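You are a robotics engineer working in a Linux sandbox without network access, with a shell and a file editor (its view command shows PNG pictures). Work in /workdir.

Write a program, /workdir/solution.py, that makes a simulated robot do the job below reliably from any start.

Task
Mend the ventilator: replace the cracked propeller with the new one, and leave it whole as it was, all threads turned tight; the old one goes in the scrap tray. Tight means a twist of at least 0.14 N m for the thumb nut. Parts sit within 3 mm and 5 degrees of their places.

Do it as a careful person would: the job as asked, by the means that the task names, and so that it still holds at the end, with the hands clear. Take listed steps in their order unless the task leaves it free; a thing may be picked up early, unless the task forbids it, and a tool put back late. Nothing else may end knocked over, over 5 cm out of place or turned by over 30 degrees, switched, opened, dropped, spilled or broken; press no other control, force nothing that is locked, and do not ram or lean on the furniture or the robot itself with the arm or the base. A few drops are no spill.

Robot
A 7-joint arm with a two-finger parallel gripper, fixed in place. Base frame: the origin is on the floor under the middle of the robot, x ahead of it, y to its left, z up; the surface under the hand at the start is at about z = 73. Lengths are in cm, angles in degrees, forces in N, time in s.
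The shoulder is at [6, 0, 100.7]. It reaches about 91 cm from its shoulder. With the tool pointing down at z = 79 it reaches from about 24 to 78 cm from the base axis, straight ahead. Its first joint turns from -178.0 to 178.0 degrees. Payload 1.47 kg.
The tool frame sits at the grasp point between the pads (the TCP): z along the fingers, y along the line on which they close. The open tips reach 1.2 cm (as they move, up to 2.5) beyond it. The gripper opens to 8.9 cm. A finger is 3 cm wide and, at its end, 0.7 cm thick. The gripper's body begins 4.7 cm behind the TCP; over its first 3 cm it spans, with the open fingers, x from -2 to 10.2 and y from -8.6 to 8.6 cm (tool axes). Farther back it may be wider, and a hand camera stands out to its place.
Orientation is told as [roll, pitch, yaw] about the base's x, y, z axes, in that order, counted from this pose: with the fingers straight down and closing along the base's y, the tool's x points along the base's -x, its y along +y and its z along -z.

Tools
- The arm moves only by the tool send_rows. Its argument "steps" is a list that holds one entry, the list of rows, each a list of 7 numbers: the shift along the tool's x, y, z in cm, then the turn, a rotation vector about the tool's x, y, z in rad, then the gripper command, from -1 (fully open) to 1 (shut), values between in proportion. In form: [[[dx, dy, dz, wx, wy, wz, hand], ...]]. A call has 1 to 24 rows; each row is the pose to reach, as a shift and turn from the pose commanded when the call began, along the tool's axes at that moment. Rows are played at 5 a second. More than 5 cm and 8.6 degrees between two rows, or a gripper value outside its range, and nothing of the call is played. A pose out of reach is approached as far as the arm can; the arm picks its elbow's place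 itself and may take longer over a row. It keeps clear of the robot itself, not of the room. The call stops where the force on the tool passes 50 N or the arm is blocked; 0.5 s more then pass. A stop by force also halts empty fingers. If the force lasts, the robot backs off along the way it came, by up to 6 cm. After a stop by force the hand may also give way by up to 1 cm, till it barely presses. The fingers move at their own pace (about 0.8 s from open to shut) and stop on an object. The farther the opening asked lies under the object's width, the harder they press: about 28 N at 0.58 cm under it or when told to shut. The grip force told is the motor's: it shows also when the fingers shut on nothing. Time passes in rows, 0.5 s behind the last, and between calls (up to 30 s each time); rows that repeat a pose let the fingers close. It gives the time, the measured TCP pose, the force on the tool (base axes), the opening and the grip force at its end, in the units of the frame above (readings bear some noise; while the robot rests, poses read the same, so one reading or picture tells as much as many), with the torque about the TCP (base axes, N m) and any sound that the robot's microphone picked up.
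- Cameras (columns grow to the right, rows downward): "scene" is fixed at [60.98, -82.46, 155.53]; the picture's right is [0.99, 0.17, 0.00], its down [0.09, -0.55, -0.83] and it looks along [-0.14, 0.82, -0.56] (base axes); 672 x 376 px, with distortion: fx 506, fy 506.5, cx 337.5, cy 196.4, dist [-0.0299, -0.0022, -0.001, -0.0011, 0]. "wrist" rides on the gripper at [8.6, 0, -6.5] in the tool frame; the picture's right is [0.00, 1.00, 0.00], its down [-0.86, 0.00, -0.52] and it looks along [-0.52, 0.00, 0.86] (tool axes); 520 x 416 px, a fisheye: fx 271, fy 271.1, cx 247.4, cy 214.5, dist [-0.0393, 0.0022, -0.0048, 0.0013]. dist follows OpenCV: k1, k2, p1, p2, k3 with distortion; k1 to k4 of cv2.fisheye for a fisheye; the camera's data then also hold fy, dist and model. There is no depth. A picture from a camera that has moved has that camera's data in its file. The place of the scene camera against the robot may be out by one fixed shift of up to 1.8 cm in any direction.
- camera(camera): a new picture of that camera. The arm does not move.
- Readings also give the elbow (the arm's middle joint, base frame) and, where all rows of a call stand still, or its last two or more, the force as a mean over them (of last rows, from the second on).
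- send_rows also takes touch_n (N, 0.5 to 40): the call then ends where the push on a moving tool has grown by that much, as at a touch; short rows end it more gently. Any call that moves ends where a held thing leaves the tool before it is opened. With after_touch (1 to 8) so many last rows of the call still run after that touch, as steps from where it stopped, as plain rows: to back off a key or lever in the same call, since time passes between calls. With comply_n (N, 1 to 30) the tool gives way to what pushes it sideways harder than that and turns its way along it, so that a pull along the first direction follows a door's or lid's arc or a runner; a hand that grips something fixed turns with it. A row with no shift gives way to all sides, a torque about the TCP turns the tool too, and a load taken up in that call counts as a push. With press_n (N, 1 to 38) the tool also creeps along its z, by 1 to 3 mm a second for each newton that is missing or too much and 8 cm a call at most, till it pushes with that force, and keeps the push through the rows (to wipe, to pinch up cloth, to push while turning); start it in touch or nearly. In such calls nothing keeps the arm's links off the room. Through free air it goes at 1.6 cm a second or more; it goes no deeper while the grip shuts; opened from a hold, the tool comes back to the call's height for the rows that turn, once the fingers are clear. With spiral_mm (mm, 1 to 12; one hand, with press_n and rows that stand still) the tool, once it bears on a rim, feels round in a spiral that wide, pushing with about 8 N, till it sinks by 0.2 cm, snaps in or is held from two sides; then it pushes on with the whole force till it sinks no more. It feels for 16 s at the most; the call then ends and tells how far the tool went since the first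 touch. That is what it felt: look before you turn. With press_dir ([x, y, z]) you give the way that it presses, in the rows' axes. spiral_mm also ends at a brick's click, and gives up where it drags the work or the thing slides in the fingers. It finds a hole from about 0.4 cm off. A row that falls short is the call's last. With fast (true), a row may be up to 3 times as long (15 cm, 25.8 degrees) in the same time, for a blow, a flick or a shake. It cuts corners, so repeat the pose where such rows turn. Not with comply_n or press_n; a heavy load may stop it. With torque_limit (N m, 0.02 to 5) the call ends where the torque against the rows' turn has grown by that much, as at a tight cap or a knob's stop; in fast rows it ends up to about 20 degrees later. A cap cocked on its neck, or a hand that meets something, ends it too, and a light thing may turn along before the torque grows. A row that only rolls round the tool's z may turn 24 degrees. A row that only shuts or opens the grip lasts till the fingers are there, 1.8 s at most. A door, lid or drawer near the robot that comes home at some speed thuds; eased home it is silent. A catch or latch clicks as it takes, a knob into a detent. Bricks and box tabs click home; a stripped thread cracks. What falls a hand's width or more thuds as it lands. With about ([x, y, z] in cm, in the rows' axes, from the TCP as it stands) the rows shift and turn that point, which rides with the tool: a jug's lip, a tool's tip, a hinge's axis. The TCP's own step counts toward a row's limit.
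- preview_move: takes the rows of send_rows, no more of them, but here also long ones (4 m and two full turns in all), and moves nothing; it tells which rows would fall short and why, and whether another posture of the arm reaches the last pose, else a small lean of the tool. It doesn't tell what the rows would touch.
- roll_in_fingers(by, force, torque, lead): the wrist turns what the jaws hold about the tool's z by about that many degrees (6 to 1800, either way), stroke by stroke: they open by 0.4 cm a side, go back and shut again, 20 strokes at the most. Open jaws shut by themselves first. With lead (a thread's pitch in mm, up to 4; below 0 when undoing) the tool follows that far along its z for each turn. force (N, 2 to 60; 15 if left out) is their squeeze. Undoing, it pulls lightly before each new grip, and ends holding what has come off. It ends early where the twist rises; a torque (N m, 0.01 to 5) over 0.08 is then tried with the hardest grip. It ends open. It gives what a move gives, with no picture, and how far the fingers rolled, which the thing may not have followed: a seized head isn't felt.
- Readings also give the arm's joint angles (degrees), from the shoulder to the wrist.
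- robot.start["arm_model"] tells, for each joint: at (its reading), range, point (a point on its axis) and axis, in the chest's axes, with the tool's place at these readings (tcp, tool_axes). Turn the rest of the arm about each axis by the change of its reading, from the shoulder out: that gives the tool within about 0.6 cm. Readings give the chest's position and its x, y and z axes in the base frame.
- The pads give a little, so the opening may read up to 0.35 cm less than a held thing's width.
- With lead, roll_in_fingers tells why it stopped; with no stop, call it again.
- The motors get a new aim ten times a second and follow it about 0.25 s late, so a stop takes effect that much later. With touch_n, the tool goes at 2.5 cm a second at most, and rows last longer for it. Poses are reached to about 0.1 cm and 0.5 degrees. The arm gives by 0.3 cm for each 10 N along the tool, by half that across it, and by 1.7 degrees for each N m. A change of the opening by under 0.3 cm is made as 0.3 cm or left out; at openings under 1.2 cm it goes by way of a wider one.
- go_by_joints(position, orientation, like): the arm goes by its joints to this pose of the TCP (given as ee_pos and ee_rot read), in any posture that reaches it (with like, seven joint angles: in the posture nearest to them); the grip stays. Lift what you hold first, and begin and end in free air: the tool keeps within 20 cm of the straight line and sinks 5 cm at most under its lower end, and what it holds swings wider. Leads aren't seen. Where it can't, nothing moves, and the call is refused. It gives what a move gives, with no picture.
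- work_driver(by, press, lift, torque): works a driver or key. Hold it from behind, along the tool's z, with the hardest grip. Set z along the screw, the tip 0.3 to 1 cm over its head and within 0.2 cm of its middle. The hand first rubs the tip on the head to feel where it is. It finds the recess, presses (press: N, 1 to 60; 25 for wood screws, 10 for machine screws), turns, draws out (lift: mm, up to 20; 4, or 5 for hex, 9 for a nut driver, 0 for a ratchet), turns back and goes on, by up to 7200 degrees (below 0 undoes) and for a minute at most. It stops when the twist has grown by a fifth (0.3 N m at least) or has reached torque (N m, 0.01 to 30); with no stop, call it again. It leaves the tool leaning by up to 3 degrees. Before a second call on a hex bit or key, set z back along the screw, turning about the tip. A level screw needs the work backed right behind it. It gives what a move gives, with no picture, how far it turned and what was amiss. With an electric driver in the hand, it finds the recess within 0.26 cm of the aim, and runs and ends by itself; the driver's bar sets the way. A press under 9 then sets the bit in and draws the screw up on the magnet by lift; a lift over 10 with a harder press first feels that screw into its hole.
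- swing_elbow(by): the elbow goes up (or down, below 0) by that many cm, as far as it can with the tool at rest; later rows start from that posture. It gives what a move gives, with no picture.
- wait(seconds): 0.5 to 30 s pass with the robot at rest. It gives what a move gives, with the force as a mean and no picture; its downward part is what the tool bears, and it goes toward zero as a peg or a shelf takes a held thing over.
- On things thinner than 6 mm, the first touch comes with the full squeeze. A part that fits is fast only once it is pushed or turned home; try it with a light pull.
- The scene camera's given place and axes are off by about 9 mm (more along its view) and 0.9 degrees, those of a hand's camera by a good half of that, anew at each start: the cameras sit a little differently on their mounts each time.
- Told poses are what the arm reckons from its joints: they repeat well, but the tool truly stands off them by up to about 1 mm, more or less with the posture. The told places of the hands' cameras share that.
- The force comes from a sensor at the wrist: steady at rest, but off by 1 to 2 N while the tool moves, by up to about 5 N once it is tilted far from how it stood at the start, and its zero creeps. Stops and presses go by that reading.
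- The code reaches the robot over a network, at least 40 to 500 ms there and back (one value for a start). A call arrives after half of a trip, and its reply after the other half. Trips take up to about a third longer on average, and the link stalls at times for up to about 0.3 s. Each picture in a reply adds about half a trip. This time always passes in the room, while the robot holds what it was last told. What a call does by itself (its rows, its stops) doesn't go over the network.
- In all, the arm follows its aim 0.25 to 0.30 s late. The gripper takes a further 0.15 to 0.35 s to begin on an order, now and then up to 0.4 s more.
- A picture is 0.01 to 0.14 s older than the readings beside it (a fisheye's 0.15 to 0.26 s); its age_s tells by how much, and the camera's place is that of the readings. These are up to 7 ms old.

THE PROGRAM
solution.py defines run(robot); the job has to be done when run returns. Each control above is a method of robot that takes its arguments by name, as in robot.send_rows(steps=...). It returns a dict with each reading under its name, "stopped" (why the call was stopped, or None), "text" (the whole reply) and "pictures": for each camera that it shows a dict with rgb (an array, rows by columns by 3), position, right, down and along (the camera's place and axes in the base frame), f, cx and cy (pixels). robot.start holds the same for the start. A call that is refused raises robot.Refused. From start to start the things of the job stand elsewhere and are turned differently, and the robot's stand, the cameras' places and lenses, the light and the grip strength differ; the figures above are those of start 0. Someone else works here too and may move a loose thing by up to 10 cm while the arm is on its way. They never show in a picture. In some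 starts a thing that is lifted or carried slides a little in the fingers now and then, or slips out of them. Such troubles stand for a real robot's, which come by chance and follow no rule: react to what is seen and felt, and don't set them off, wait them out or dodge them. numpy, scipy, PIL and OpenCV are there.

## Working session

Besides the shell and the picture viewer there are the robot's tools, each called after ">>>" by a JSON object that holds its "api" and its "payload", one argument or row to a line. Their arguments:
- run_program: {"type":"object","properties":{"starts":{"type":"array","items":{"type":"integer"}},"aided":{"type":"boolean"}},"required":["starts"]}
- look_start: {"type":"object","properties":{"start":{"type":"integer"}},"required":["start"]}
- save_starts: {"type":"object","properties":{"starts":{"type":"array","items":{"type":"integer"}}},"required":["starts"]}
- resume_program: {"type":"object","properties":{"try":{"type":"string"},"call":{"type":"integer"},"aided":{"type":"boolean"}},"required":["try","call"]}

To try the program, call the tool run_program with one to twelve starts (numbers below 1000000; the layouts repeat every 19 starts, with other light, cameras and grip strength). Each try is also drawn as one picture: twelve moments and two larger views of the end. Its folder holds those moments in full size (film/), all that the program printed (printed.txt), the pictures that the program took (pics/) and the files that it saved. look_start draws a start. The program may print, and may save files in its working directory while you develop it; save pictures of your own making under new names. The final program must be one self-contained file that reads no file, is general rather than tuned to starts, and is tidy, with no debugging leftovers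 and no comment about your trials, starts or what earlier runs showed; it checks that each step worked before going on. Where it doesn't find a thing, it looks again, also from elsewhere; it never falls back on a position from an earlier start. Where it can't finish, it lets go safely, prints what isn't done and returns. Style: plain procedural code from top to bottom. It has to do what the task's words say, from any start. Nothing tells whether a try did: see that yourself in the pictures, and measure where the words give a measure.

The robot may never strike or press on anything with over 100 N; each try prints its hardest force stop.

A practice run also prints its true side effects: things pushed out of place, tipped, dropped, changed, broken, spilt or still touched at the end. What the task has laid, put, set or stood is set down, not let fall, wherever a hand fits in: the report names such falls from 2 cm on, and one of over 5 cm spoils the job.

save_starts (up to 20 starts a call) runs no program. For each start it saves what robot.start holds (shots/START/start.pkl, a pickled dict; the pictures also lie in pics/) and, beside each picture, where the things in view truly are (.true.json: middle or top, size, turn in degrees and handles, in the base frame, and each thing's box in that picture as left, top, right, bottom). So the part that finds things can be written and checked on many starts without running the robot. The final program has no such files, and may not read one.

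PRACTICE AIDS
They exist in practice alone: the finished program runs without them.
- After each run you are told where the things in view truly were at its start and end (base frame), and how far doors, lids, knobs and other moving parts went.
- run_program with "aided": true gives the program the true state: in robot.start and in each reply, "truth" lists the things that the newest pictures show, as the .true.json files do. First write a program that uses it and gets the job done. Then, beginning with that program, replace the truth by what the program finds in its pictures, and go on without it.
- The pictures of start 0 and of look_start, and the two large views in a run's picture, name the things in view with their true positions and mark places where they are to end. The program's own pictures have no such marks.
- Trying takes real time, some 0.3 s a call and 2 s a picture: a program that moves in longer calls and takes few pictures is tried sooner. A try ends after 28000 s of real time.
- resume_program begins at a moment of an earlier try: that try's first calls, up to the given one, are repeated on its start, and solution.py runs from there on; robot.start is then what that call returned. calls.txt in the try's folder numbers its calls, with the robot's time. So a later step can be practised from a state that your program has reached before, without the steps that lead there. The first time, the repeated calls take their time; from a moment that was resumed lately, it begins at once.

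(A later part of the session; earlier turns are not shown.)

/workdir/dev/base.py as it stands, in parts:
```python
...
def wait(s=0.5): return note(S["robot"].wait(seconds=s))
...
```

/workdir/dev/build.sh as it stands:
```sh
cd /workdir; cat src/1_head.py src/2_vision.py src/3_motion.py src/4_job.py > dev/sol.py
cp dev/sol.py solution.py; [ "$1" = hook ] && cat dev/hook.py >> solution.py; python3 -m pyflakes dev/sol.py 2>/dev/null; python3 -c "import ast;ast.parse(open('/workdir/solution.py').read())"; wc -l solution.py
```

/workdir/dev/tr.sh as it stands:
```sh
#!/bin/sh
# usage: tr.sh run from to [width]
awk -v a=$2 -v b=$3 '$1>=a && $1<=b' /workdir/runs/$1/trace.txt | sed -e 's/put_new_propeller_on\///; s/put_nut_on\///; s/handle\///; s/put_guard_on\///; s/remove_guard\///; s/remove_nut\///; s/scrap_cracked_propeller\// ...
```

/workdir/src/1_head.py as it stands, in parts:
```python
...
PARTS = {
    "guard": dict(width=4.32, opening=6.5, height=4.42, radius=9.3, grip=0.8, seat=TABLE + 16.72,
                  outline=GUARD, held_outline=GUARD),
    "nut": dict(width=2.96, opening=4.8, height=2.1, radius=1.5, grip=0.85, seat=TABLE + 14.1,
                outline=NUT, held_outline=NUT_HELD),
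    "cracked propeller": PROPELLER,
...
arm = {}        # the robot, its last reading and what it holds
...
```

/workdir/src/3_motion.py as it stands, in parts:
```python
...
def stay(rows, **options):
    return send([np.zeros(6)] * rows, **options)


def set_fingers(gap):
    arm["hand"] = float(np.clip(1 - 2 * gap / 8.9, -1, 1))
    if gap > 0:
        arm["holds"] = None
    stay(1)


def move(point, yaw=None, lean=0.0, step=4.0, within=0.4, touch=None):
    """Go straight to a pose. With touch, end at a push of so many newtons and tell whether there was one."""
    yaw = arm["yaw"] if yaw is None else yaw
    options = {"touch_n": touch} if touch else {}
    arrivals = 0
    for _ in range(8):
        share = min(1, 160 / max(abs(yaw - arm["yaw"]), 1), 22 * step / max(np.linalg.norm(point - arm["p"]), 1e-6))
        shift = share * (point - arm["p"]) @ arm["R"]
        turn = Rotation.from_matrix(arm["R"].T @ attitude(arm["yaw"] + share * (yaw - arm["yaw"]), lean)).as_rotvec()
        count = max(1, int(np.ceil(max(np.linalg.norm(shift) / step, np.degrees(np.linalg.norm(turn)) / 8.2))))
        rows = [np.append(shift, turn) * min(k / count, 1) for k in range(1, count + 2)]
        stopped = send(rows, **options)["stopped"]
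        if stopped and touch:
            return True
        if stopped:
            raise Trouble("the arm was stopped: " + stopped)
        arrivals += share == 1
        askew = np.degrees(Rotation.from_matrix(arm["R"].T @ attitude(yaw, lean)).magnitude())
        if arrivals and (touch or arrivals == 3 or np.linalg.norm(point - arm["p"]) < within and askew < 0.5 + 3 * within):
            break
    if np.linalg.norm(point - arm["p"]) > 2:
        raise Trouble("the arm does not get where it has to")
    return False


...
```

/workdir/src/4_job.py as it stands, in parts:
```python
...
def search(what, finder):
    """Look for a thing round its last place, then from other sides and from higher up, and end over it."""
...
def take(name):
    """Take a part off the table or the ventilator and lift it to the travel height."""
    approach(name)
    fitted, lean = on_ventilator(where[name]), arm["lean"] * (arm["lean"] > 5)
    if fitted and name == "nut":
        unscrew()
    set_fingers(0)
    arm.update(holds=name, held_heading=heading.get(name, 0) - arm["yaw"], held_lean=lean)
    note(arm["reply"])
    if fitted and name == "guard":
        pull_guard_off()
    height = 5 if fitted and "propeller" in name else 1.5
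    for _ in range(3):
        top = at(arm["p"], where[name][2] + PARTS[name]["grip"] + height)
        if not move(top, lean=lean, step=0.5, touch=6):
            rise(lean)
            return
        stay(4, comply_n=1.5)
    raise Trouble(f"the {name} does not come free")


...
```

>>> {"api": "run_program", "payload": {
  "starts": [24,30,32,33,34,37,38,39,40,41,42,43],
  "aided": true
}}

```text
start 24: the program ran to its end; ended at 731 s after 249 calls; force stops 0; side effects: none; picture: runs/017_start24/film.png
truly, at the start (base frame, cm): ventilator middle [58.1, 41.6, 79.6], turned -47.0 degrees; new propeller middle [66.8, 8.7, 74.6], turned -34.0 degrees; thumb nut middle [58.1, 41.6, 86.1], turned -47.0 degrees; wire guard middle [58.1, 41.6, 87.5], turned -47.0 degrees; cracked propeller middle [58.1, 41.6, 83.4], turned -47.0 degrees; scrap top [28.5, 47.6, 73.4], turned -31.0 degrees; scrap tray middle [28.5, 47.6, 74.2], turned -31.0 degrees
truly, at the end (base frame, cm): ventilator middle [58.1, 41.6, 79.6], turned -47.0 degrees; new propeller middle [58.1, 41.6, 83.4], turned -54.0 degrees; thumb nut middle [58.1, 41.6, 86.1], turned 15.0 degrees; wire guard middle [58.1, 41.6, 87.5], turned -47.0 degrees; cracked propeller middle [28.5, 47.6, 75.0], turned 38.0 degrees; scrap top [28.5, 47.6, 73.4], turned -31.0 degrees; scrap tray middle [28.5, 47.6, 74.2], turned -31.0 degrees
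The ventilator is mended.

start 30: the program ran to its end; ended at 729 s after 247 calls; force stops 0; side effects: none; picture: runs/017_start30/film.png
truly, at the start (base frame, cm): ventilator middle [44.6, 49.6, 79.6], turned -46.0 degrees; new propeller middle [69.0, 28.2, 74.6], turned 47.0 degrees; thumb nut middle [44.6, 49.6, 86.1], turned -46.0 degrees; wire guard middle [44.6, 49.6, 87.5], turned -46.0 degrees; cracked propeller middle [44.6, 49.6, 83.4], turned -46.0 degrees; scrap top [23.1, 67.3, 73.4], turned -15.0 degrees
truly, at the end (base frame, cm): ventilator middle [44.6, 49.6, 79.6], turned -46.0 degrees; new propeller middle [44.6, 49.6, 83.4], turned 128.0 degrees; thumb nut middle [44.6, 49.6, 86.1], turned -169.0 degrees; wire guard middle [44.6, 49.6, 87.5], turned -47.0 degrees; cracked propeller middle [23.2, 67.4, 75.0], turned 48.0 degrees; scrap top [23.1, 67.3, 73.4], turned -15.0 degrees
The ventilator is mended.

start 32: the program ran to its end; ended at 756 s after 266 calls; force stops 0; side effects: none; picture: runs/017_start32/film.png
truly, at the start (base frame, cm): ventilator middle [41.8, 44.5, 79.6], turned -43.0 degrees; new propeller middle [59.4, 26.8, 74.6], turned 75.0 degrees; thumb nut middle [41.8, 44.5, 86.1], turned -43.0 degrees; wire guard middle [41.8, 44.5, 87.5], turned -43.0 degrees; cracked propeller middle [41.8, 44.5, 83.4], turned -43.0 degrees; scrap top [24.4, 64.1, 73.4], turned -66.0 degrees
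truly, at the end (base frame, cm): ventilator middle [41.8, 44.5, 79.6], turned -44.0 degrees; new propeller middle [41.8, 44.5, 83.4], turned 130.0 degrees; thumb nut middle [41.8, 44.5, 86.1], turned -167.0 degrees; wire guard middle [41.8, 44.5, 87.5], turned -47.0 degrees; cracked propeller middle [24.2, 64.1, 75.0], turned 41.0 degrees; scrap top [24.4, 64.1, 73.4], turned -66.0 degrees
The ventilator is mended.

start 33: the program ran to its end; ended at 693 s after 248 calls; force stops 0; side effects: none; picture: runs/017_start33/film.png
truly, at the start (base frame, cm): ventilator middle [46.6, 31.3, 79.6], turned -24.0 degrees; new propeller middle [68.4, 6.8, 74.6], turned -139.0 degrees; thumb nut middle [46.6, 31.3, 86.1], turned -24.0 degrees; wire guard middle [46.6, 31.3, 87.5], turned -24.0 degrees; cracked propeller middle [46.6, 31.3, 83.4], turned -24.0 degrees; scrap top [29.1, 54.5, 73.4], turned -49.0 degrees
truly, at the end (base frame, cm): ventilator middle [46.6, 31.3, 79.6], turned -24.0 degrees; new propeller middle [46.5, 31.2, 83.4], turned -120.0 degrees; thumb nut middle [46.6, 31.3, 86.1], turned -146.0 degrees; wire guard middle [46.6, 31.3, 87.5], turned -23.0 degrees; cracked propeller middle [29.1, 54.5, 75.0], turned 37.0 degrees; scrap top [29.1, 54.5, 73.4], turned -49.0 degrees
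The ventilator is mended.

start 34: the program ran to its end; ended at 726 s after 248 calls; force stops 0; side effects: none; picture: runs/017_start34/film.png
truly, at the start (base frame, cm): ventilator middle [43.9, 36.0, 79.6], turned -46.0 degrees; new propeller middle [55.3, 11.1, 74.6], turned -117.0 degrees; thumb nut middle [43.9, 36.0, 86.1], turned -46.0 degrees; wire guard middle [43.9, 36.0, 87.5], turned -46.0 degrees; cracked propeller middle [43.9, 36.0, 83.4], turned -46.0 degrees; scrap top [22.0, 46.7, 73.4], turned -48.0 degrees; ventilator leaflet middle [64.9, 53.6, 86.3], turned -60.0 degrees; scrap tray middle [22.0, 46.7, 74.2], turned -48.0 degrees
truly, at the end (base frame, cm): ventilator middle [43.9, 36.0, 79.6], turned -46.0 degrees; new propeller middle [43.9, 36.0, 83.4], turned -141.0 degrees; thumb nut middle [43.9, 36.0, 86.1], turned 15.0 degrees; wire guard middle [43.9, 36.0, 87.5], turned -46.0 degrees; cracked propeller middle [21.8, 46.8, 75.0], turned 42.0 degrees; scrap top [22.0, 46.7, 73.4], turned -48.0 degrees; scrap tray middle [22.0, 46.7, 74.2], turned -48.0 degrees
The ventilator is mended.

start 37: the program ran to its end; ended at 469 s after 208 calls; force stops 0; side effects: none; picture: runs/017_start37/film.png
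truly, at the start (base frame, cm): ventilator middle [54.2, 47.9, 79.6], turned -33.0 degrees; new propeller middle [69.1, 24.6, 74.6], turned 38.0 degrees; thumb nut middle [54.2, 47.9, 86.1], turned -33.0 degrees; wire guard middle [54.2, 47.9, 87.5], turned -33.0 degrees; cracked propeller middle [54.2, 47.9, 83.4], turned -33.0 degrees; scrap top [28.3, 58.9, 73.4], turned -64.0 degrees; scrap tray middle [28.3, 58.9, 74.2], turned -64.0 degrees
truly, at the end (base frame, cm): ventilator middle [54.2, 47.9, 79.6], turned -33.0 degrees; new propeller middle [54.1, 47.8, 83.4], turned 49.0 degrees; thumb nut middle [103.3, 29.0, 74.5], turned 179.0 degrees; wire guard middle [73.3, 5.5, 75.2], turned -45.0 degrees; cracked propeller middle [28.3, 59.1, 75.0], turned 42.0 degrees
The nut is not in the fingers; looking for it.
Stopped: the nut is not to be found. Not done: screw the nut on tight, snap the guard on

start 38: the program ran to its end; ended at 739 s after 248 calls; force stops 0; side effects: none; picture: runs/017_start38/film.png
truly, at the start (base frame, cm): ventilator middle [51.2, 29.4, 79.6], turned -76.0 degrees; new propeller middle [70.1, 5.3, 74.6], turned 91.0 degrees; thumb nut middle [51.2, 29.4, 86.1], turned -76.0 degrees; wire guard middle [51.2, 29.4, 87.5], turned -76.0 degrees; cracked propeller middle [51.2, 29.4, 83.4], turned -76.0 degrees; scrap top [28.0, 53.3, 73.4], turned -55.0 degrees
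truly, at the end (base frame, cm): ventilator middle [51.2, 29.3, 79.6], turned -76.0 degrees; new propeller middle [51.2, 29.4, 83.4], turned 98.0 degrees; thumb nut middle [51.2, 29.3, 86.1], turned -13.0 degrees; wire guard middle [51.2, 29.3, 87.5], turned -76.0 degrees; cracked propeller middle [27.9, 53.3, 75.0], turned -57.0 degrees; scrap top [28.0, 53.3, 73.4], turned -55.0 degrees
The ventilator is mended.

start 39: the program ran to its end; ended at 791 s after 292 calls; force stops 0; side effects: none; picture: runs/017_start39/film.png
truly, at the start (base frame, cm): ventilator middle [50.2, 24.9, 79.6], turned -47.0 degrees; new propeller middle [76.8, 13.0, 74.6], turned -132.0 degrees; thumb nut middle [50.2, 24.9, 86.1], turned -47.0 degrees; wire guard middle [50.2, 24.9, 87.5], turned -47.0 degrees; cracked propeller middle [50.2, 24.9, 83.4], turned -47.0 degrees; scrap top [25.2, 43.2, 73.4], turned -42.0 degrees
truly, at the end (base frame, cm): ventilator middle [50.2, 24.9, 79.6], turned -47.0 degrees; new propeller middle [50.1, 24.9, 83.4], turned -144.0 degrees; thumb nut middle [50.2, 24.9, 86.1], turned 20.0 degrees; wire guard middle [50.2, 24.9, 87.5], turned -47.0 degrees; cracked propeller middle [25.1, 43.3, 75.0], turned 39.0 degrees; scrap top [25.2, 43.2, 73.4], turned -42.0 degrees
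The ventilator is mended.

start 40: the program ran to its end; ended at 678 s after 243 calls; force stops 0; side effects: none; picture: runs/017_start40/film.png
truly, at the start (base frame, cm): ventilator middle [43.2, 28.9, 79.6], turned -49.0 degrees; new propeller middle [68.7, 15.2, 74.6], turned -94.0 degrees; thumb nut middle [43.2, 28.9, 86.1], turned -49.0 degrees; wire guard middle [43.2, 28.9, 87.5], turned -49.0 degrees; cracked propeller middle [43.2, 28.9, 83.4], turned -49.0 degrees; scrap top [20.0, 43.8, 73.4], turned -52.0 degrees; scrap tray middle [20.0, 43.8, 74.2], turned -52.0 degrees
truly, at the end (base frame, cm): ventilator middle [43.1, 28.8, 79.6], turned -49.0 degrees; new propeller middle [43.1, 28.9, 83.4], turned -150.0 degrees; thumb nut middle [43.1, 28.8, 86.1], turned 13.0 degrees; wire guard middle [43.1, 28.8, 87.5], turned -47.0 degrees; cracked propeller middle [20.0, 43.8, 75.0], turned 44.0 degrees; scrap top [20.0, 43.8, 73.4], turned -52.0 degrees; scrap tray middle [20.0, 43.8, 74.2], turned -52.0 degrees
The ventilator is mended.

start 41: the program ran to its end; ended at 759 s after 264 calls; force stops 0; side effects: none; picture: runs/017_start41/film.png
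truly, at the start (base frame, cm): ventilator middle [53.8, 32.5, 79.6], turned -40.0 degrees; new propeller middle [66.9, 12.0, 74.6], turned 20.0 degrees; thumb nut middle [53.8, 32.5, 86.1], turned -40.0 degrees; wire guard middle [53.8, 32.5, 87.5], turned -40.0 degrees; cracked propeller middle [53.8, 32.5, 83.4], turned -40.0 degrees; scrap top [32.5, 49.3, 73.4], turned -12.0 degrees; scrap tray middle [32.5, 49.3, 74.2], turned -12.0 degrees
truly, at the end (base frame, cm): ventilator middle [53.8, 32.5, 79.6], turned -40.0 degrees; new propeller middle [53.7, 32.5, 83.4], turned -48.0 degrees; thumb nut middle [53.8, 32.5, 86.1], turned -161.0 degrees; wire guard middle [53.8, 32.5, 87.5], turned -40.0 degrees; cracked propeller middle [32.5, 49.4, 75.0], turned 32.0 degrees; scrap top [32.5, 49.3, 73.4], turned -12.0 degrees; scrap tray middle [32.5, 49.3, 74.2], turned -12.0 degrees
The new propeller is not in the fingers; looking for it.
The ventilator is mended.

start 42: the program ran to its end; ended at 660 s after 246 calls; force stops 0; side effects: none; picture: runs/017_start42/film.png
truly, at the start (base frame, cm): ventilator middle [47.6, 36.7, 79.6], turned -71.0 degrees; new propeller middle [68.0, 16.3, 74.6], turned 124.0 degrees; thumb nut middle [47.6, 36.7, 86.1], turned -71.0 degrees; wire guard middle [47.6, 36.7, 87.5], turned -71.0 degrees; cracked propeller middle [47.6, 36.7, 83.4], turned -71.0 degrees; scrap top [23.9, 50.0, 73.4], turned -52.0 degrees
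truly, at the end (base frame, cm): ventilator middle [47.6, 36.7, 79.6], turned -71.0 degrees; new propeller middle [47.6, 36.8, 83.4], turned -169.0 degrees; thumb nut middle [47.6, 36.7, 86.1], turned -9.0 degrees; wire guard middle [47.6, 36.7, 87.5], turned -72.0 degrees; cracked propeller middle [23.8, 50.2, 75.0], turned -49.0 degrees; scrap top [23.9, 50.0, 73.4], turned -52.0 degrees; scrap tray middle [23.9, 50.0, 74.2], turned -52.0 degrees
The ventilator is mended.

start 43: the program ran to its end; ended at 758 s after 249 calls; force stops 0; side effects: none; picture: runs/017_start43/film.png
truly, at the start (base frame, cm): ventilator middle [58.1, 41.6, 79.6], turned -47.0 degrees; new propeller middle [66.8, 8.7, 74.6], turned -34.0 degrees; thumb nut middle [58.1, 41.6, 86.1], turned -47.0 degrees; wire guard middle [58.1, 41.6, 87.5], turned -47.0 degrees; cracked propeller middle [58.1, 41.6, 83.4], turned -47.0 degrees; scrap top [28.5, 47.6, 73.4], turned -31.0 degrees; scrap tray middle [28.5, 47.6, 74.2], turned -31.0 degrees
truly, at the end (base frame, cm): ventilator middle [58.1, 41.6, 79.6], turned -47.0 degrees; new propeller middle [58.1, 41.6, 83.4], turned -53.0 degrees; thumb nut middle [58.1, 41.6, 86.1], turned 12.0 degrees; wire guard middle [58.1, 41.6, 87.5], turned -47.0 degrees; cracked propeller middle [28.5, 47.6, 75.0], turned 40.0 degrees; scrap top [28.5, 47.6, 73.4], turned -31.0 degrees; scrap tray middle [28.5, 47.6, 74.2], turned -31.0 degrees
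The ventilator is mended.
```

```bash
cd /workdir; dev/tr.sh 017_start37 160 208 230 | grep -v " wait " | sed -e 's/CAM.*thumb/CAM thumb/; s/; wire.*//'; echo; grep -h "let_go/set_f" -B2 runs/017_start41/trace.txt | grep -i "left\|thud" | cut -c1-330
```

```text
161 fit_propeller/locate_housing/search/look CAM ventilator [54.2, 47.9, 79.6] -33.0 0; new [54.1, 47.8, 83.4] 49.0 0
163 fit_propeller/locate/search/look CAM ventilator [54.2, 47.9, 79.6] -33.0 0; new [54.1, 47.8, 83.4] 49.0 0
164 t404.0 take/approach/set_fingers/stay  {'n': 1, 'd': [0.0, 0.0, 0.0]} -> [54.12, 47.84, 93.96] [0.2, 0.0, -71.3] F[0.07, -0.31, 0.06] T[0.04, 0.01, 0.01] g4.77 j7=-57.4 
165 t406.1 take/approach/travel/move  {'n': 7, 'd': [-19.14, -13.73, -0.09]} -> [47.28, 25.22, 93.96] [0.1, 0.0, -30.0] F[0.0, 0.0, 0.1] T[-0.01, -0.01, 0.01] g4.77 j7=-116.6 
167 take/approach/locate/search/look CAM thumb [47.2, 25.4, 74.0] -16.0 0
168 t408.6 take/approach/travel/move  {'n': 2, 'd': [0.09, 0.02, -0.03]} -> [47.28, 25.29, 93.97] [0.0, 0.0, -29.9] F[0.0, 0.1, 0.0] T[-0.02, -0.01, 0.0] g4.77 j7=-116.5 
169 t410.2 take/approach/move  {'n': 5, 'd': [0.08, 0.02, 11.02]} -> [47.16, 25.44, 83.01] [0.0, 0.0, -29.9] F[0.1, -0.1, -0.1] T[-0.01, 0.01, -0.01] g4.77 j7=-110.7 
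171 take/approach/look CAM thumb [47.2, 25.4, 74.0] -16.0 0
172 t412.9 take/approach/move  {'n': 3, 'd': [-0.18, -0.05, 4.3]} -> [47.29, 25.32, 78.69] [0.0, 0.1, -30.4] F[0.0, -0.3, 0.2] T[0.04, 0.0, 0.0] g4.77 j7=-107.4 
174 take/approach/look CAM thumb [47.2, 25.4, 74.0] -16.0 0
175 t416.3 take/approach/move  {'touch_n': 3, 'n': 7, 'd': [-0.01, -0.01, 2.77]} -> [47.33, 25.27, 75.93] [0.0, 0.1, -29.8] F[-0.1, 0.0, -0.1] T[-0.01, -0.01, 0.0] g4.77 j7=-105.9 
177 take/approach/look CAM thumb [47.2, 25.4, 74.0] -16.0 0
178 t418.9 take/set_fingers/stay  {'n': 1, 'd': [0.0, 0.0, 0.0]} -> [47.33, 25.27, 75.94] [0.0, 0.1, -29.8] F[-0.1, 0.0, -0.02] T[0.02, -0.03, 0.0] g2.96 j7=-105.9 
179 t420.5 take/move  {'touch_n': 6, 'n': 5, 'd': [0.0, -0.0, -1.51]} -> [47.32, 25.3, 77.46] [0.0, 0.0, -29.8] F[0.2, -0.1, 0.1] T[0.01, 0.02, 0.01] g2.96 j7=-107.0 
180 t422.6 take/rise/move  {'n': 8, 'd': [-0.0, 0.0, -16.54]} -> [47.19, 25.31, 94.05] [0.0, 0.0, -29.9] F[0.2, -0.1, -0.3] T[0.0, 0.02, 0.0] g0.0 j7=-116.5 heard: thud | stopped in row 8: the held thing left the tool; the command
181 t424.2 let_go/set_fingers/stay  {'n': 1, 'd': [0.0, 0.0, 0.0]} -> [47.21, 25.33, 94.05] [0.0, 0.1, -29.8] F[0.24, -0.17, 0.09] T[0.04, 0.03, 0.0] g4.8 j7=-116.5 
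182 t425.7 let_go/move  {'n': 4, 'd': [0.0, -0.0, -2.5]} -> [47.15, 25.31, 96.54] [0.0, 0.0, -29.8] F[-0.1, -0.2, -0.2] T[0.02, -0.04, -0.01] g4.8 j7=-117.2 
183 t426.6 take/approach/set_fingers/stay  {'n': 1, 'd': [0.0, 0.0, 0.0]} -> [47.15, 25.31, 96.56] [0.0, 0.1, -29.8] F[0.02, -0.09, -0.17] T[0.01, -0.01, 0.0] g4.8 j7=-117.3 
184 t427.6 take/approach/travel/move  {'n': 2, 'd': [-0.04, 0.02, 2.56]} -> [47.22, 25.31, 93.99] [0.0, 0.1, -29.9] F[0.1, 0.1, 0.0] T[-0.03, 0.01, 0.01] g4.8 j7=-116.5 
186 take/approach/locate/search/look CAM ventilator [54.2, 47.9, 79.6] -33.0 0; new [54.1, 47.8, 83.4] 49.0 0
187 t431.1 take/approach/locate/search/travel/move  {'n': 7, 'd': [0.03, -0.01, 0.0]} -> [47.21, 25.31, 94.0] [0.1, 0.1, 11.3] F[0.0, 0.0, 0.4] T[-0.01, -0.01, 0.01] g4.8 j7=-157.6 
189 take/approach/locate/search/look CAM thumb [103.3, 29.0, 74.5] 179.0 90
190 t437.3 take/approach/locate/search/travel/move  {'n': 21, 'd': [0.02, 0.01, 0.0]} -> [47.15, 25.31, 94.01] [0.2, 0.0, -148.5] F[0.0, -0.2, 0.2] T[0.02, 0.0, 0.01] g4.8 j7=1.9 
191 t438.8 take/approach/locate/search/travel/move  {'n': 4, 'd': [0.03, 0.02, 0.01]} -> [47.23, 25.33, 94.0] [0.2, 0.1, -168.6] F[-0.1, 0.1, 0.0] T[-0.02, -0.01, 0.01] g4.8 j7=22.0 
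193 take/approach/locate/search/look CAM ventilator [54.2, 47.9, 79.6] -33.0 0; new [54.1, 47.8, 83.4] 49.0 0
194 t445.1 take/approach/locate/search/travel/move  {'n': 21, 'd': [-0.01, 0.03, -8.88]} -> [47.16, 25.28, 102.82] [0.5, -0.1, -8.5] F[0.1, -0.1, -0.1] T[0.0, 0.01, 0.0] g4.8 j7=-140.0 
195 t446.5 take/approach/locate/search/travel/move  {'n': 4, 'd': [-0.03, 0.04, -1.18]} -> [47.18, 25.29, 103.98] [-0.1, 0.2, 11.7] F[0.1, -0.2, -0.1] T[0.01, 0.01, 0.0] g4.8 j7=-159.8 
197 take/approach/locate/search/look CAM thumb [103.3, 29.0, 74.5] 179.0 90
198 t451.3 take/approach/locate/search/travel/move  {'n': 12, 'd': [-0.01, 0.02, -0.03]} -> [47.21, 25.33, 104.01] [0.0, 0.0, -78.4] F[0.1, -0.2, 0.1] T[0.02, 0.01, 0.0] g4.8 j7=-69.7 
200 take/approach/locate/search/look CAM thumb [103.3, 29.0, 74.5] 179.0 90
201 t456.1 take/approach/locate/search/travel/move  {'n': 12, 'd': [-0.02, -0.01, -5.99]} -> [47.19, 25.35, 110.07] [0.2, 0.2, -168.6] F[0.2, -0.1, 0.2] T[0.0, 0.03, -0.01] g4.8 j7=20.8 
203 take/approach/locate/search/look CAM ventilator [54.2, 47.9, 79.6] -33.0 0; new [54.1, 47.8, 83.4] 49.0 0
204 t462.9 take/approach/locate/search/travel/move  {'n': 21, 'd': [-0.01, 0.03, -1.72]} -> [47.2, 25.32, 111.74] [0.2, 0.1, -8.5] F[0.2, -0.1, 0.2] T[0.01, 0.03, 0.0] g4.8 j7=-139.4 
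205 t464.4 take/approach/locate/search/travel/move  {'n': 4, 'd': [0.01, -0.01, -0.26]} -> [47.17, 25.24, 111.99] [-0.2, 0.1, 11.4] F[0.3, -0.1, 0.1] T[0.0, 0.03, 0.0] g4.8 j7=-159.1 
207 take/approach/locate/search/look CAM thumb [103.3, 29.0, 74.5] 179.0 90
208 t469.2 withdraw/move  {'n': 10, 'd': [5.91, -2.16, 3.02]} -> [41.79, 21.98, 108.99] [-0.1, -0.1, -58.6] F[0.3, -0.1, 0.1] T[0.01, 0.03, -0.01] g4.8 j7=-95.2 

147 t429.5 put_new_propeller_on/handle/take/rise/move  {'n': 8, 'd': [0.0, 0.0, -15.21]} -> [66.96, 12.06, 92.2] [0.1, -0.4, -14.5] F[0.3, 0.5, -0.4] T[-0.06, 0.02, 0.01] g0.32 j7=-171.4 stopped in row 7: the held thing left the tool; the commanded pose is now the measured one
```

View /workdir/runs/017_start37/film.png

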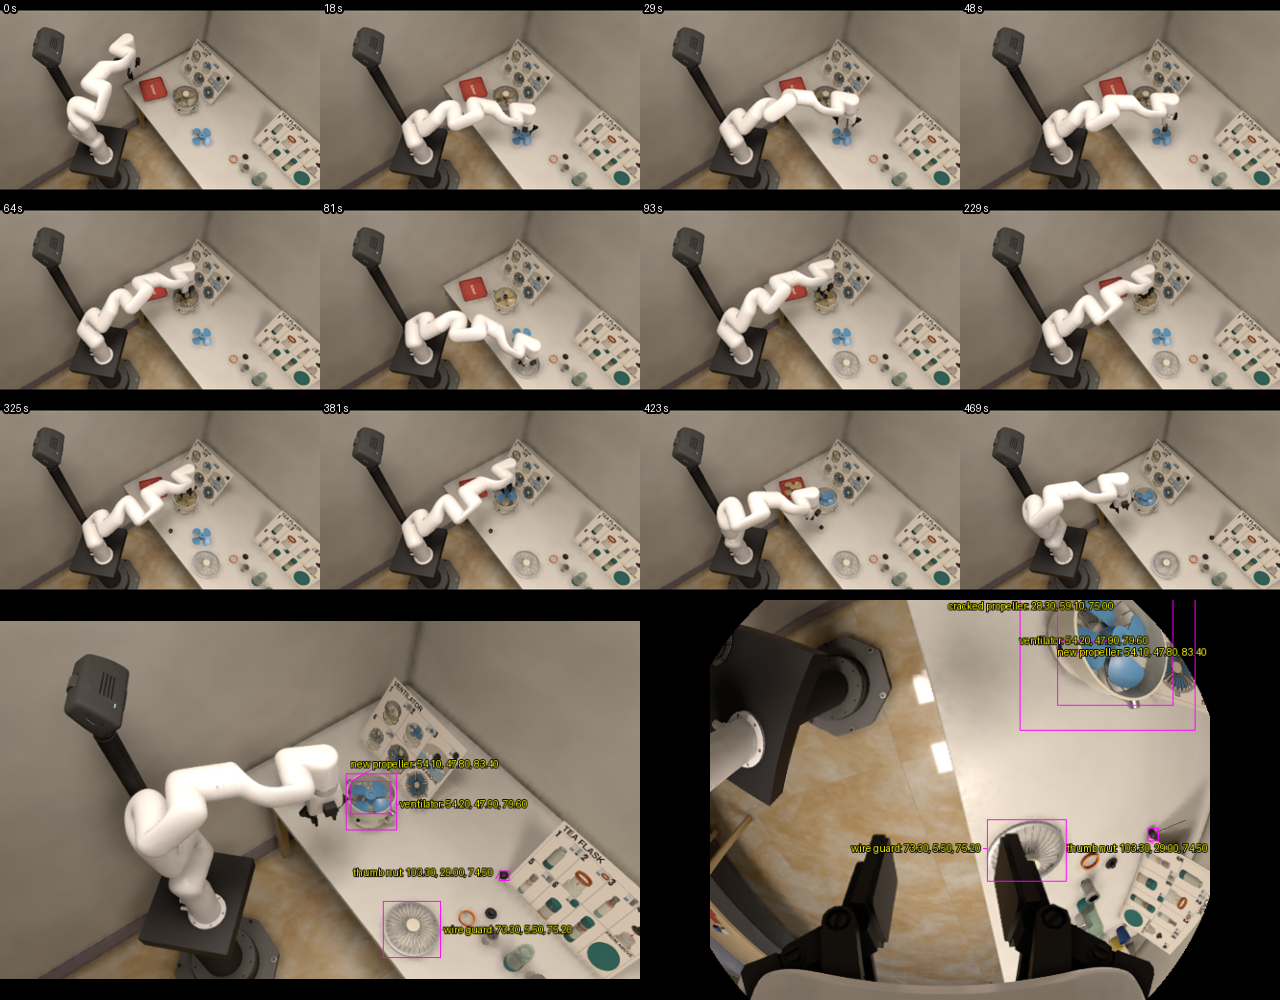

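```bash
cd /workdir; cat > dev/x1.py <<'E'
import numpy as np
GAP, DZ, DX = @GAP@, @DZ@, @DX@
def run(robot):
    def show(r): print(r["time"], r["ee_pos"], r["finger_gap"], r["grip_force"], r["stopped"], r.get("heard"))
    o = 1 - 2 * 4.8 / 8.9; h = 1 - 2 * GAP / 8.9
    show(robot.send_rows(steps=[[[DX, 0, DZ, 0, 0, 0, o]]]))
    show(robot.send_rows(steps=[[[0, 0, 0, 0, 0, 0, h]]]))
    show(robot.send_rows(steps=[[[0, 0, -1.5 * min(k / 4, 1), 0, 0, 0, h] for k in range(1, 6)]], touch_n=6))
    show(robot.send_rows(steps=[[[0, 0, -16.5 * min(k / 7, 1), 0, 0, 0, h] for k in range(1, 9)]]))
    for _ in range(3):
        robot.wait(seconds=1.0)
        r = robot.camera(camera="scene"); print([(t["centre"], t["tilt"]) for t in r["truth"] if "nut" in t["name"]])
E
sed 's/@GAP@/2.4/; s/@DZ@/0/; s/@DX@/0/' dev/x1.py > solution.py; sed -n '175,180p' runs/017_start37/calls.txt | cut -c1-150
```

```text
175 416.3 s send_rows
176 417.4 s wait
177 417.5 s camera
178 418.9 s send_rows
179 420.5 s send_rows
180 422.6 s send_rows
```

>>> {"api": "resume_program", "payload": {
  "try": "017_start37",
  "call": 175,
  "aided": true
}}

```text
start 37: the program ran to its end; ended at 428 s after 10 calls; force stops 0; side effects: none; picture: runs/018_start37/film.png
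truly, at the start (base frame, cm): ventilator middle [54.2, 47.9, 79.6], turned -33.0 degrees; new propeller middle [69.1, 24.6, 74.6], turned 38.0 degrees; thumb nut middle [54.2, 47.9, 86.1], turned -33.0 degrees; wire guard middle [54.2, 47.9, 87.5], turned -33.0 degrees; cracked propeller middle [54.2, 47.9, 83.4], turned -33.0 degrees; scrap top [28.3, 58.9, 73.4], turned -64.0 degrees; scrap tray middle [28.3, 58.9, 74.2], turned -64.0 degrees
truly, at the end (base frame, cm): ventilator middle [54.2, 47.9, 79.6], turned -33.0 degrees; new propeller middle [54.1, 47.8, 83.4], turned 49.0 degrees; thumb nut middle [51.3, 21.9, 74.0], turned 132.0 degrees; wire guard middle [73.3, 5.5, 75.2], turned -45.0 degrees; cracked propeller middle [28.3, 59.1, 75.0], turned 42.0 degrees; scrap top [28.3, 58.9, 73.4], turned -64.0 degrees; scrap tray middle [28.3, 58.9, 74.2], turned -64.0 degrees
417.2 [47.32, 25.28, 75.95] 4.77 0.0 None None
419.1 [47.32, 25.28, 75.95] 2.96 17.2 None None
420.7 [47.3, 25.27, 77.48] 2.96 16.3 None None
422.7 [47.27, 25.28, 93.95] 2.27 0.0 stopped in row 8: the held thing left the tool; the commanded pose is now the measured one thud
[([51.3, 21.9, 74.0], 0)]
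[([51.3, 21.9, 74.0], 0)]
[([51.3, 21.9, 74.0], 0)]
```

```bash
cd /workdir; sed 's/@GAP@/2.4/; s/@DZ@/0.15/; s/@DX@/0.1/; s/def show(r): print.*/def show(r): pass/' dev/x1.py > solution.py
```

```text
(no output)
```

>>> {"api": "resume_program", "payload": {
  "try": "017_start37",
  "call": 175,
  "aided": true
}}

```text
start 37: the program ran to its end; ended at 428 s after 10 calls; force stops 0; side effects: df nut is still touched; picture: runs/019_start37/film.png
truly, at the start (base frame, cm): ventilator middle [54.2, 47.9, 79.6], turned -33.0 degrees; new propeller middle [69.1, 24.6, 74.6], turned 38.0 degrees; thumb nut middle [54.2, 47.9, 86.1], turned -33.0 degrees; wire guard middle [54.2, 47.9, 87.5], turned -33.0 degrees; cracked propeller middle [54.2, 47.9, 83.4], turned -33.0 degrees; scrap top [28.3, 58.9, 73.4], turned -64.0 degrees; scrap tray middle [28.3, 58.9, 74.2], turned -64.0 degrees
truly, at the end (base frame, cm): ventilator middle [54.2, 47.9, 79.6], turned -33.0 degrees; new propeller middle [54.1, 47.8, 83.4], turned 49.0 degrees; thumb nut middle [47.2, 25.4, 92.0], turned -16.0 degrees; wire guard middle [73.3, 5.5, 75.2], turned -45.0 degrees; cracked propeller middle [28.3, 59.1, 75.0], turned 42.0 degrees; scrap top [28.3, 58.9, 73.4], turned -64.0 degrees; scrap tray middle [28.3, 58.9, 74.2], turned -64.0 degrees
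[([47.2, 25.4, 92.0], 0)]
[([47.2, 25.4, 92.0], 0)]
[([47.2, 25.4, 92.0], 0)]
```

```bash
cd /workdir; sed 's/@GAP@/0/; s/@DZ@/0.15/; s/@DX@/0.1/; s/def show(r): print.*/def show(r): pass/' dev/x1.py > solution.py
```

```text
(no output)
```

>>> {"api": "resume_program", "payload": {
  "try": "017_start37",
  "call": 175,
  "aided": true
}}

```text
start 37: the program ran to its end; ended at 428 s after 10 calls; force stops 0; side effects: df nut is still touched; picture: runs/020_start37/film.png
truly, at the start (base frame, cm): ventilator middle [54.2, 47.9, 79.6], turned -33.0 degrees; new propeller middle [69.1, 24.6, 74.6], turned 38.0 degrees; thumb nut middle [54.2, 47.9, 86.1], turned -33.0 degrees; wire guard middle [54.2, 47.9, 87.5], turned -33.0 degrees; cracked propeller middle [54.2, 47.9, 83.4], turned -33.0 degrees; scrap top [28.3, 58.9, 73.4], turned -64.0 degrees; scrap tray middle [28.3, 58.9, 74.2], turned -64.0 degrees
truly, at the end (base frame, cm): ventilator middle [54.2, 47.9, 79.6], turned -33.0 degrees; new propeller middle [54.1, 47.8, 83.4], turned 49.0 degrees; thumb nut middle [47.2, 25.4, 92.0], turned -16.0 degrees; wire guard middle [73.3, 5.5, 75.2], turned -45.0 degrees; cracked propeller middle [28.3, 59.1, 75.0], turned 42.0 degrees; scrap top [28.3, 58.9, 73.4], turned -64.0 degrees; scrap tray middle [28.3, 58.9, 74.2], turned -64.0 degrees
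[([47.2, 25.4, 92.0], 0)]
[([47.2, 25.4, 92.0], 0)]
[([47.2, 25.4, 92.0], 0)]
```

```bash
cd /workdir; sed 's/@GAP@/2.4/; s/@DZ@/-0.15/; s/@DX@/-0.15/; s/def show(r): print.*/def show(r): pass/' dev/x1.py > solution.py
```

```text
(no output)
```

>>> {"api": "resume_program", "payload": {
  "try": "017_start37",
  "call": 175,
  "aided": true
}}

```text
start 37: the program ran to its end; ended at 428 s after 10 calls; force stops 0; side effects: df nut is still touched; picture: runs/021_start37/film.png
truly, at the start (base frame, cm): ventilator middle [54.2, 47.9, 79.6], turned -33.0 degrees; new propeller middle [69.1, 24.6, 74.6], turned 38.0 degrees; thumb nut middle [54.2, 47.9, 86.1], turned -33.0 degrees; wire guard middle [54.2, 47.9, 87.5], turned -33.0 degrees; cracked propeller middle [54.2, 47.9, 83.4], turned -33.0 degrees; scrap top [28.3, 58.9, 73.4], turned -64.0 degrees; scrap tray middle [28.3, 58.9, 74.2], turned -64.0 degrees
truly, at the end (base frame, cm): ventilator middle [54.2, 47.9, 79.6], turned -33.0 degrees; new propeller middle [54.1, 47.8, 83.4], turned 49.0 degrees; thumb nut middle [47.2, 25.4, 92.0], turned -16.0 degrees; wire guard middle [73.3, 5.5, 75.2], turned -45.0 degrees; cracked propeller middle [28.3, 59.1, 75.0], turned 42.0 degrees; scrap top [28.3, 58.9, 73.4], turned -64.0 degrees; scrap tray middle [28.3, 58.9, 74.2], turned -64.0 degrees
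[([47.2, 25.4, 92.0], 0)]
[([47.2, 25.4, 92.0], 0)]
[([47.2, 25.4, 92.0], 0)]
```

```bash
cd /workdir; sed 's/@GAP@/0/; s/@DZ@/-0.15/; s/@DX@/-0.15/; s/def show(r): print.*/def show(r): pass/' dev/x1.py > solution.py
```

```text
(no output)
```

>>> {"api": "resume_program", "payload": {
  "try": "017_start37",
  "call": 175,
  "aided": true
}}

```text
start 37: the program ran to its end; ended at 428 s after 10 calls; force stops 0; side effects: df nut is still touched; picture: runs/022_start37/film.png
truly, at the start (base frame, cm): ventilator middle [54.2, 47.9, 79.6], turned -33.0 degrees; new propeller middle [69.1, 24.6, 74.6], turned 38.0 degrees; thumb nut middle [54.2, 47.9, 86.1], turned -33.0 degrees; wire guard middle [54.2, 47.9, 87.5], turned -33.0 degrees; cracked propeller middle [54.2, 47.9, 83.4], turned -33.0 degrees; scrap top [28.3, 58.9, 73.4], turned -64.0 degrees; scrap tray middle [28.3, 58.9, 74.2], turned -64.0 degrees
truly, at the end (base frame, cm): ventilator middle [54.2, 47.9, 79.6], turned -33.0 degrees; new propeller middle [54.1, 47.8, 83.4], turned 49.0 degrees; thumb nut middle [47.2, 25.4, 92.0], turned -16.0 degrees; wire guard middle [73.3, 5.5, 75.2], turned -45.0 degrees; cracked propeller middle [28.3, 59.1, 75.0], turned 42.0 degrees; scrap top [28.3, 58.9, 73.4], turned -64.0 degrees; scrap tray middle [28.3, 58.9, 74.2], turned -64.0 degrees
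[([47.2, 25.4, 92.0], 0)]
[([47.2, 25.4, 92.0], 0)]
[([47.2, 25.4, 92.0], 0)]
```

```bash
cd /workdir; cat > dev/ed.py <<'E'
H, Vn, M, J = ('/workdir/src/' + f for f in ('1_head.py', '2_vision.py', '3_motion.py', '4_job.py'))
def sub(path, a, b):
    s = open(path).read(); assert s.count(a) == 1, (path, a, s.count(a)); open(path, 'w').write(s.replace(a, b))
def between(path, a, b, text):
    s = open(path).read(); i = s.index(a); j = s.index(b, i) if b else len(s); open(path, 'w').write(s[:i] + text + s[j:])
E
cd dev; python3 - <<'E'
from ed import *
between(M, 'def set_fingers(', 'def move(', '''def set_fingers(gap):
    arm.update(hand=float(np.clip(1 - 2 * gap / 8.9, -1, 1)), holds=None)
    stay(1)


def squeeze(name):
    set_fingers(PARTS[name]["width"] - 0.85)


''')
sub(J, '''    set_fingers(0)
    arm.update(holds''', '''    squeeze(name)
    arm.update(holds''')
sub(J, '''    set_fingers(0)
    for _ in range(30)''', '''    squeeze("nut")
    for _ in range(30)''')
E
cd ..; sh dev/build.sh hook; cat > dev/ev.py <<'E'
import sys, glob, re
for pat in sys.argv[1:]:
    for d in sorted(glob.glob(f'/workdir/runs/{pat}_start*'), key=lambda d: int(d.split('start')[1])):
        L = open(d + '/trace.txt').read().split('\n'); ev = []
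        for l in L:
            w = l.split()
            if 'left the tool' in l or 'thud' in l: ev.append(f"SLIP@{w[0]} {w[2].split('/')[0]}..{'/'.join(w[2].split('/')[-3:])} {re.search(r'-> (.*?])', l).group(1)}")
            if 'spiral_mm' in l: ev.append('spiral:' + ('nut' if 'nut' in w[2] else 'prop'))
            if 'lift_off' in l: ev.append('liftoff@' + w[0])
            if 'crack' in l.split('j7=')[-1] and 'j7=' in l: ev.append('CRACK')
        n = lambda s: sum(s in l for l in L)
        tw = [float(re.search(r'T\[.*?, .*?, (.*?)\]', l).group(1)) for l in L if re.search(r'screw_on  \{', l)]
        rolled = sum(float(x) for l in L if 'screw_on' in l for x in re.findall(r'fingers rolled: ([-0-9.]+)', l))
        print(d.split('/')[-1], 'cal', n('calibrate/look CAM'), 'appr', n('approach/look CAM'), 'lineup', n('line_up/look CAM'), 'rolled', rolled, 'tw', len(tw), tw[-1:], 'snap', n('snap'), ev)
E
python3 dev/ev.py 017
```

```text
1038 solution.py
017_start24 cal 10 appr 9 lineup 6 rolled 2161.0 tw 2 [0.39] snap 1 []
017_start30 cal 10 appr 9 lineup 6 rolled 2112.0 tw 2 [0.27] snap 1 []
017_start32 cal 10 appr 11 lineup 6 rolled 2114.0 tw 9 [0.22] snap 1 []
017_start33 cal 10 appr 9 lineup 6 rolled 2120.0 tw 2 [0.24] snap 1 []
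017_start34 cal 10 appr 9 lineup 7 rolled 2161.0 tw 1 [0.25] snap 1 []
017_start37 cal 10 appr 6 lineup 2 rolled 0 tw 0 [] snap 0 ['SLIP@180 put_nut_on..take/rise/move [47.19, 25.31, 94.05]']
017_start38 cal 10 appr 9 lineup 6 rolled 2112.0 tw 1 [0.24] snap 1 []
017_start39 cal 10 appr 13 lineup 6 rolled 2113.0 tw 3 [0.47] snap 1 ['spiral:nut']
017_start40 cal 10 appr 9 lineup 6 rolled 2119.0 tw 1 [0.2] snap 1 []
017_start41 cal 10 appr 12 lineup 6 rolled 2113.0 tw 1 [0.26] snap 1 ['SLIP@147 put_new_propeller_on..take/rise/move [66.96, 12.06, 92.2]']
017_start42 cal 10 appr 9 lineup 6 rolled 2161.0 tw 2 [0.31] snap 1 []
017_start43 cal 10 appr 9 lineup 6 rolled 2161.0 tw 3 [0.29] snap 1 []
```

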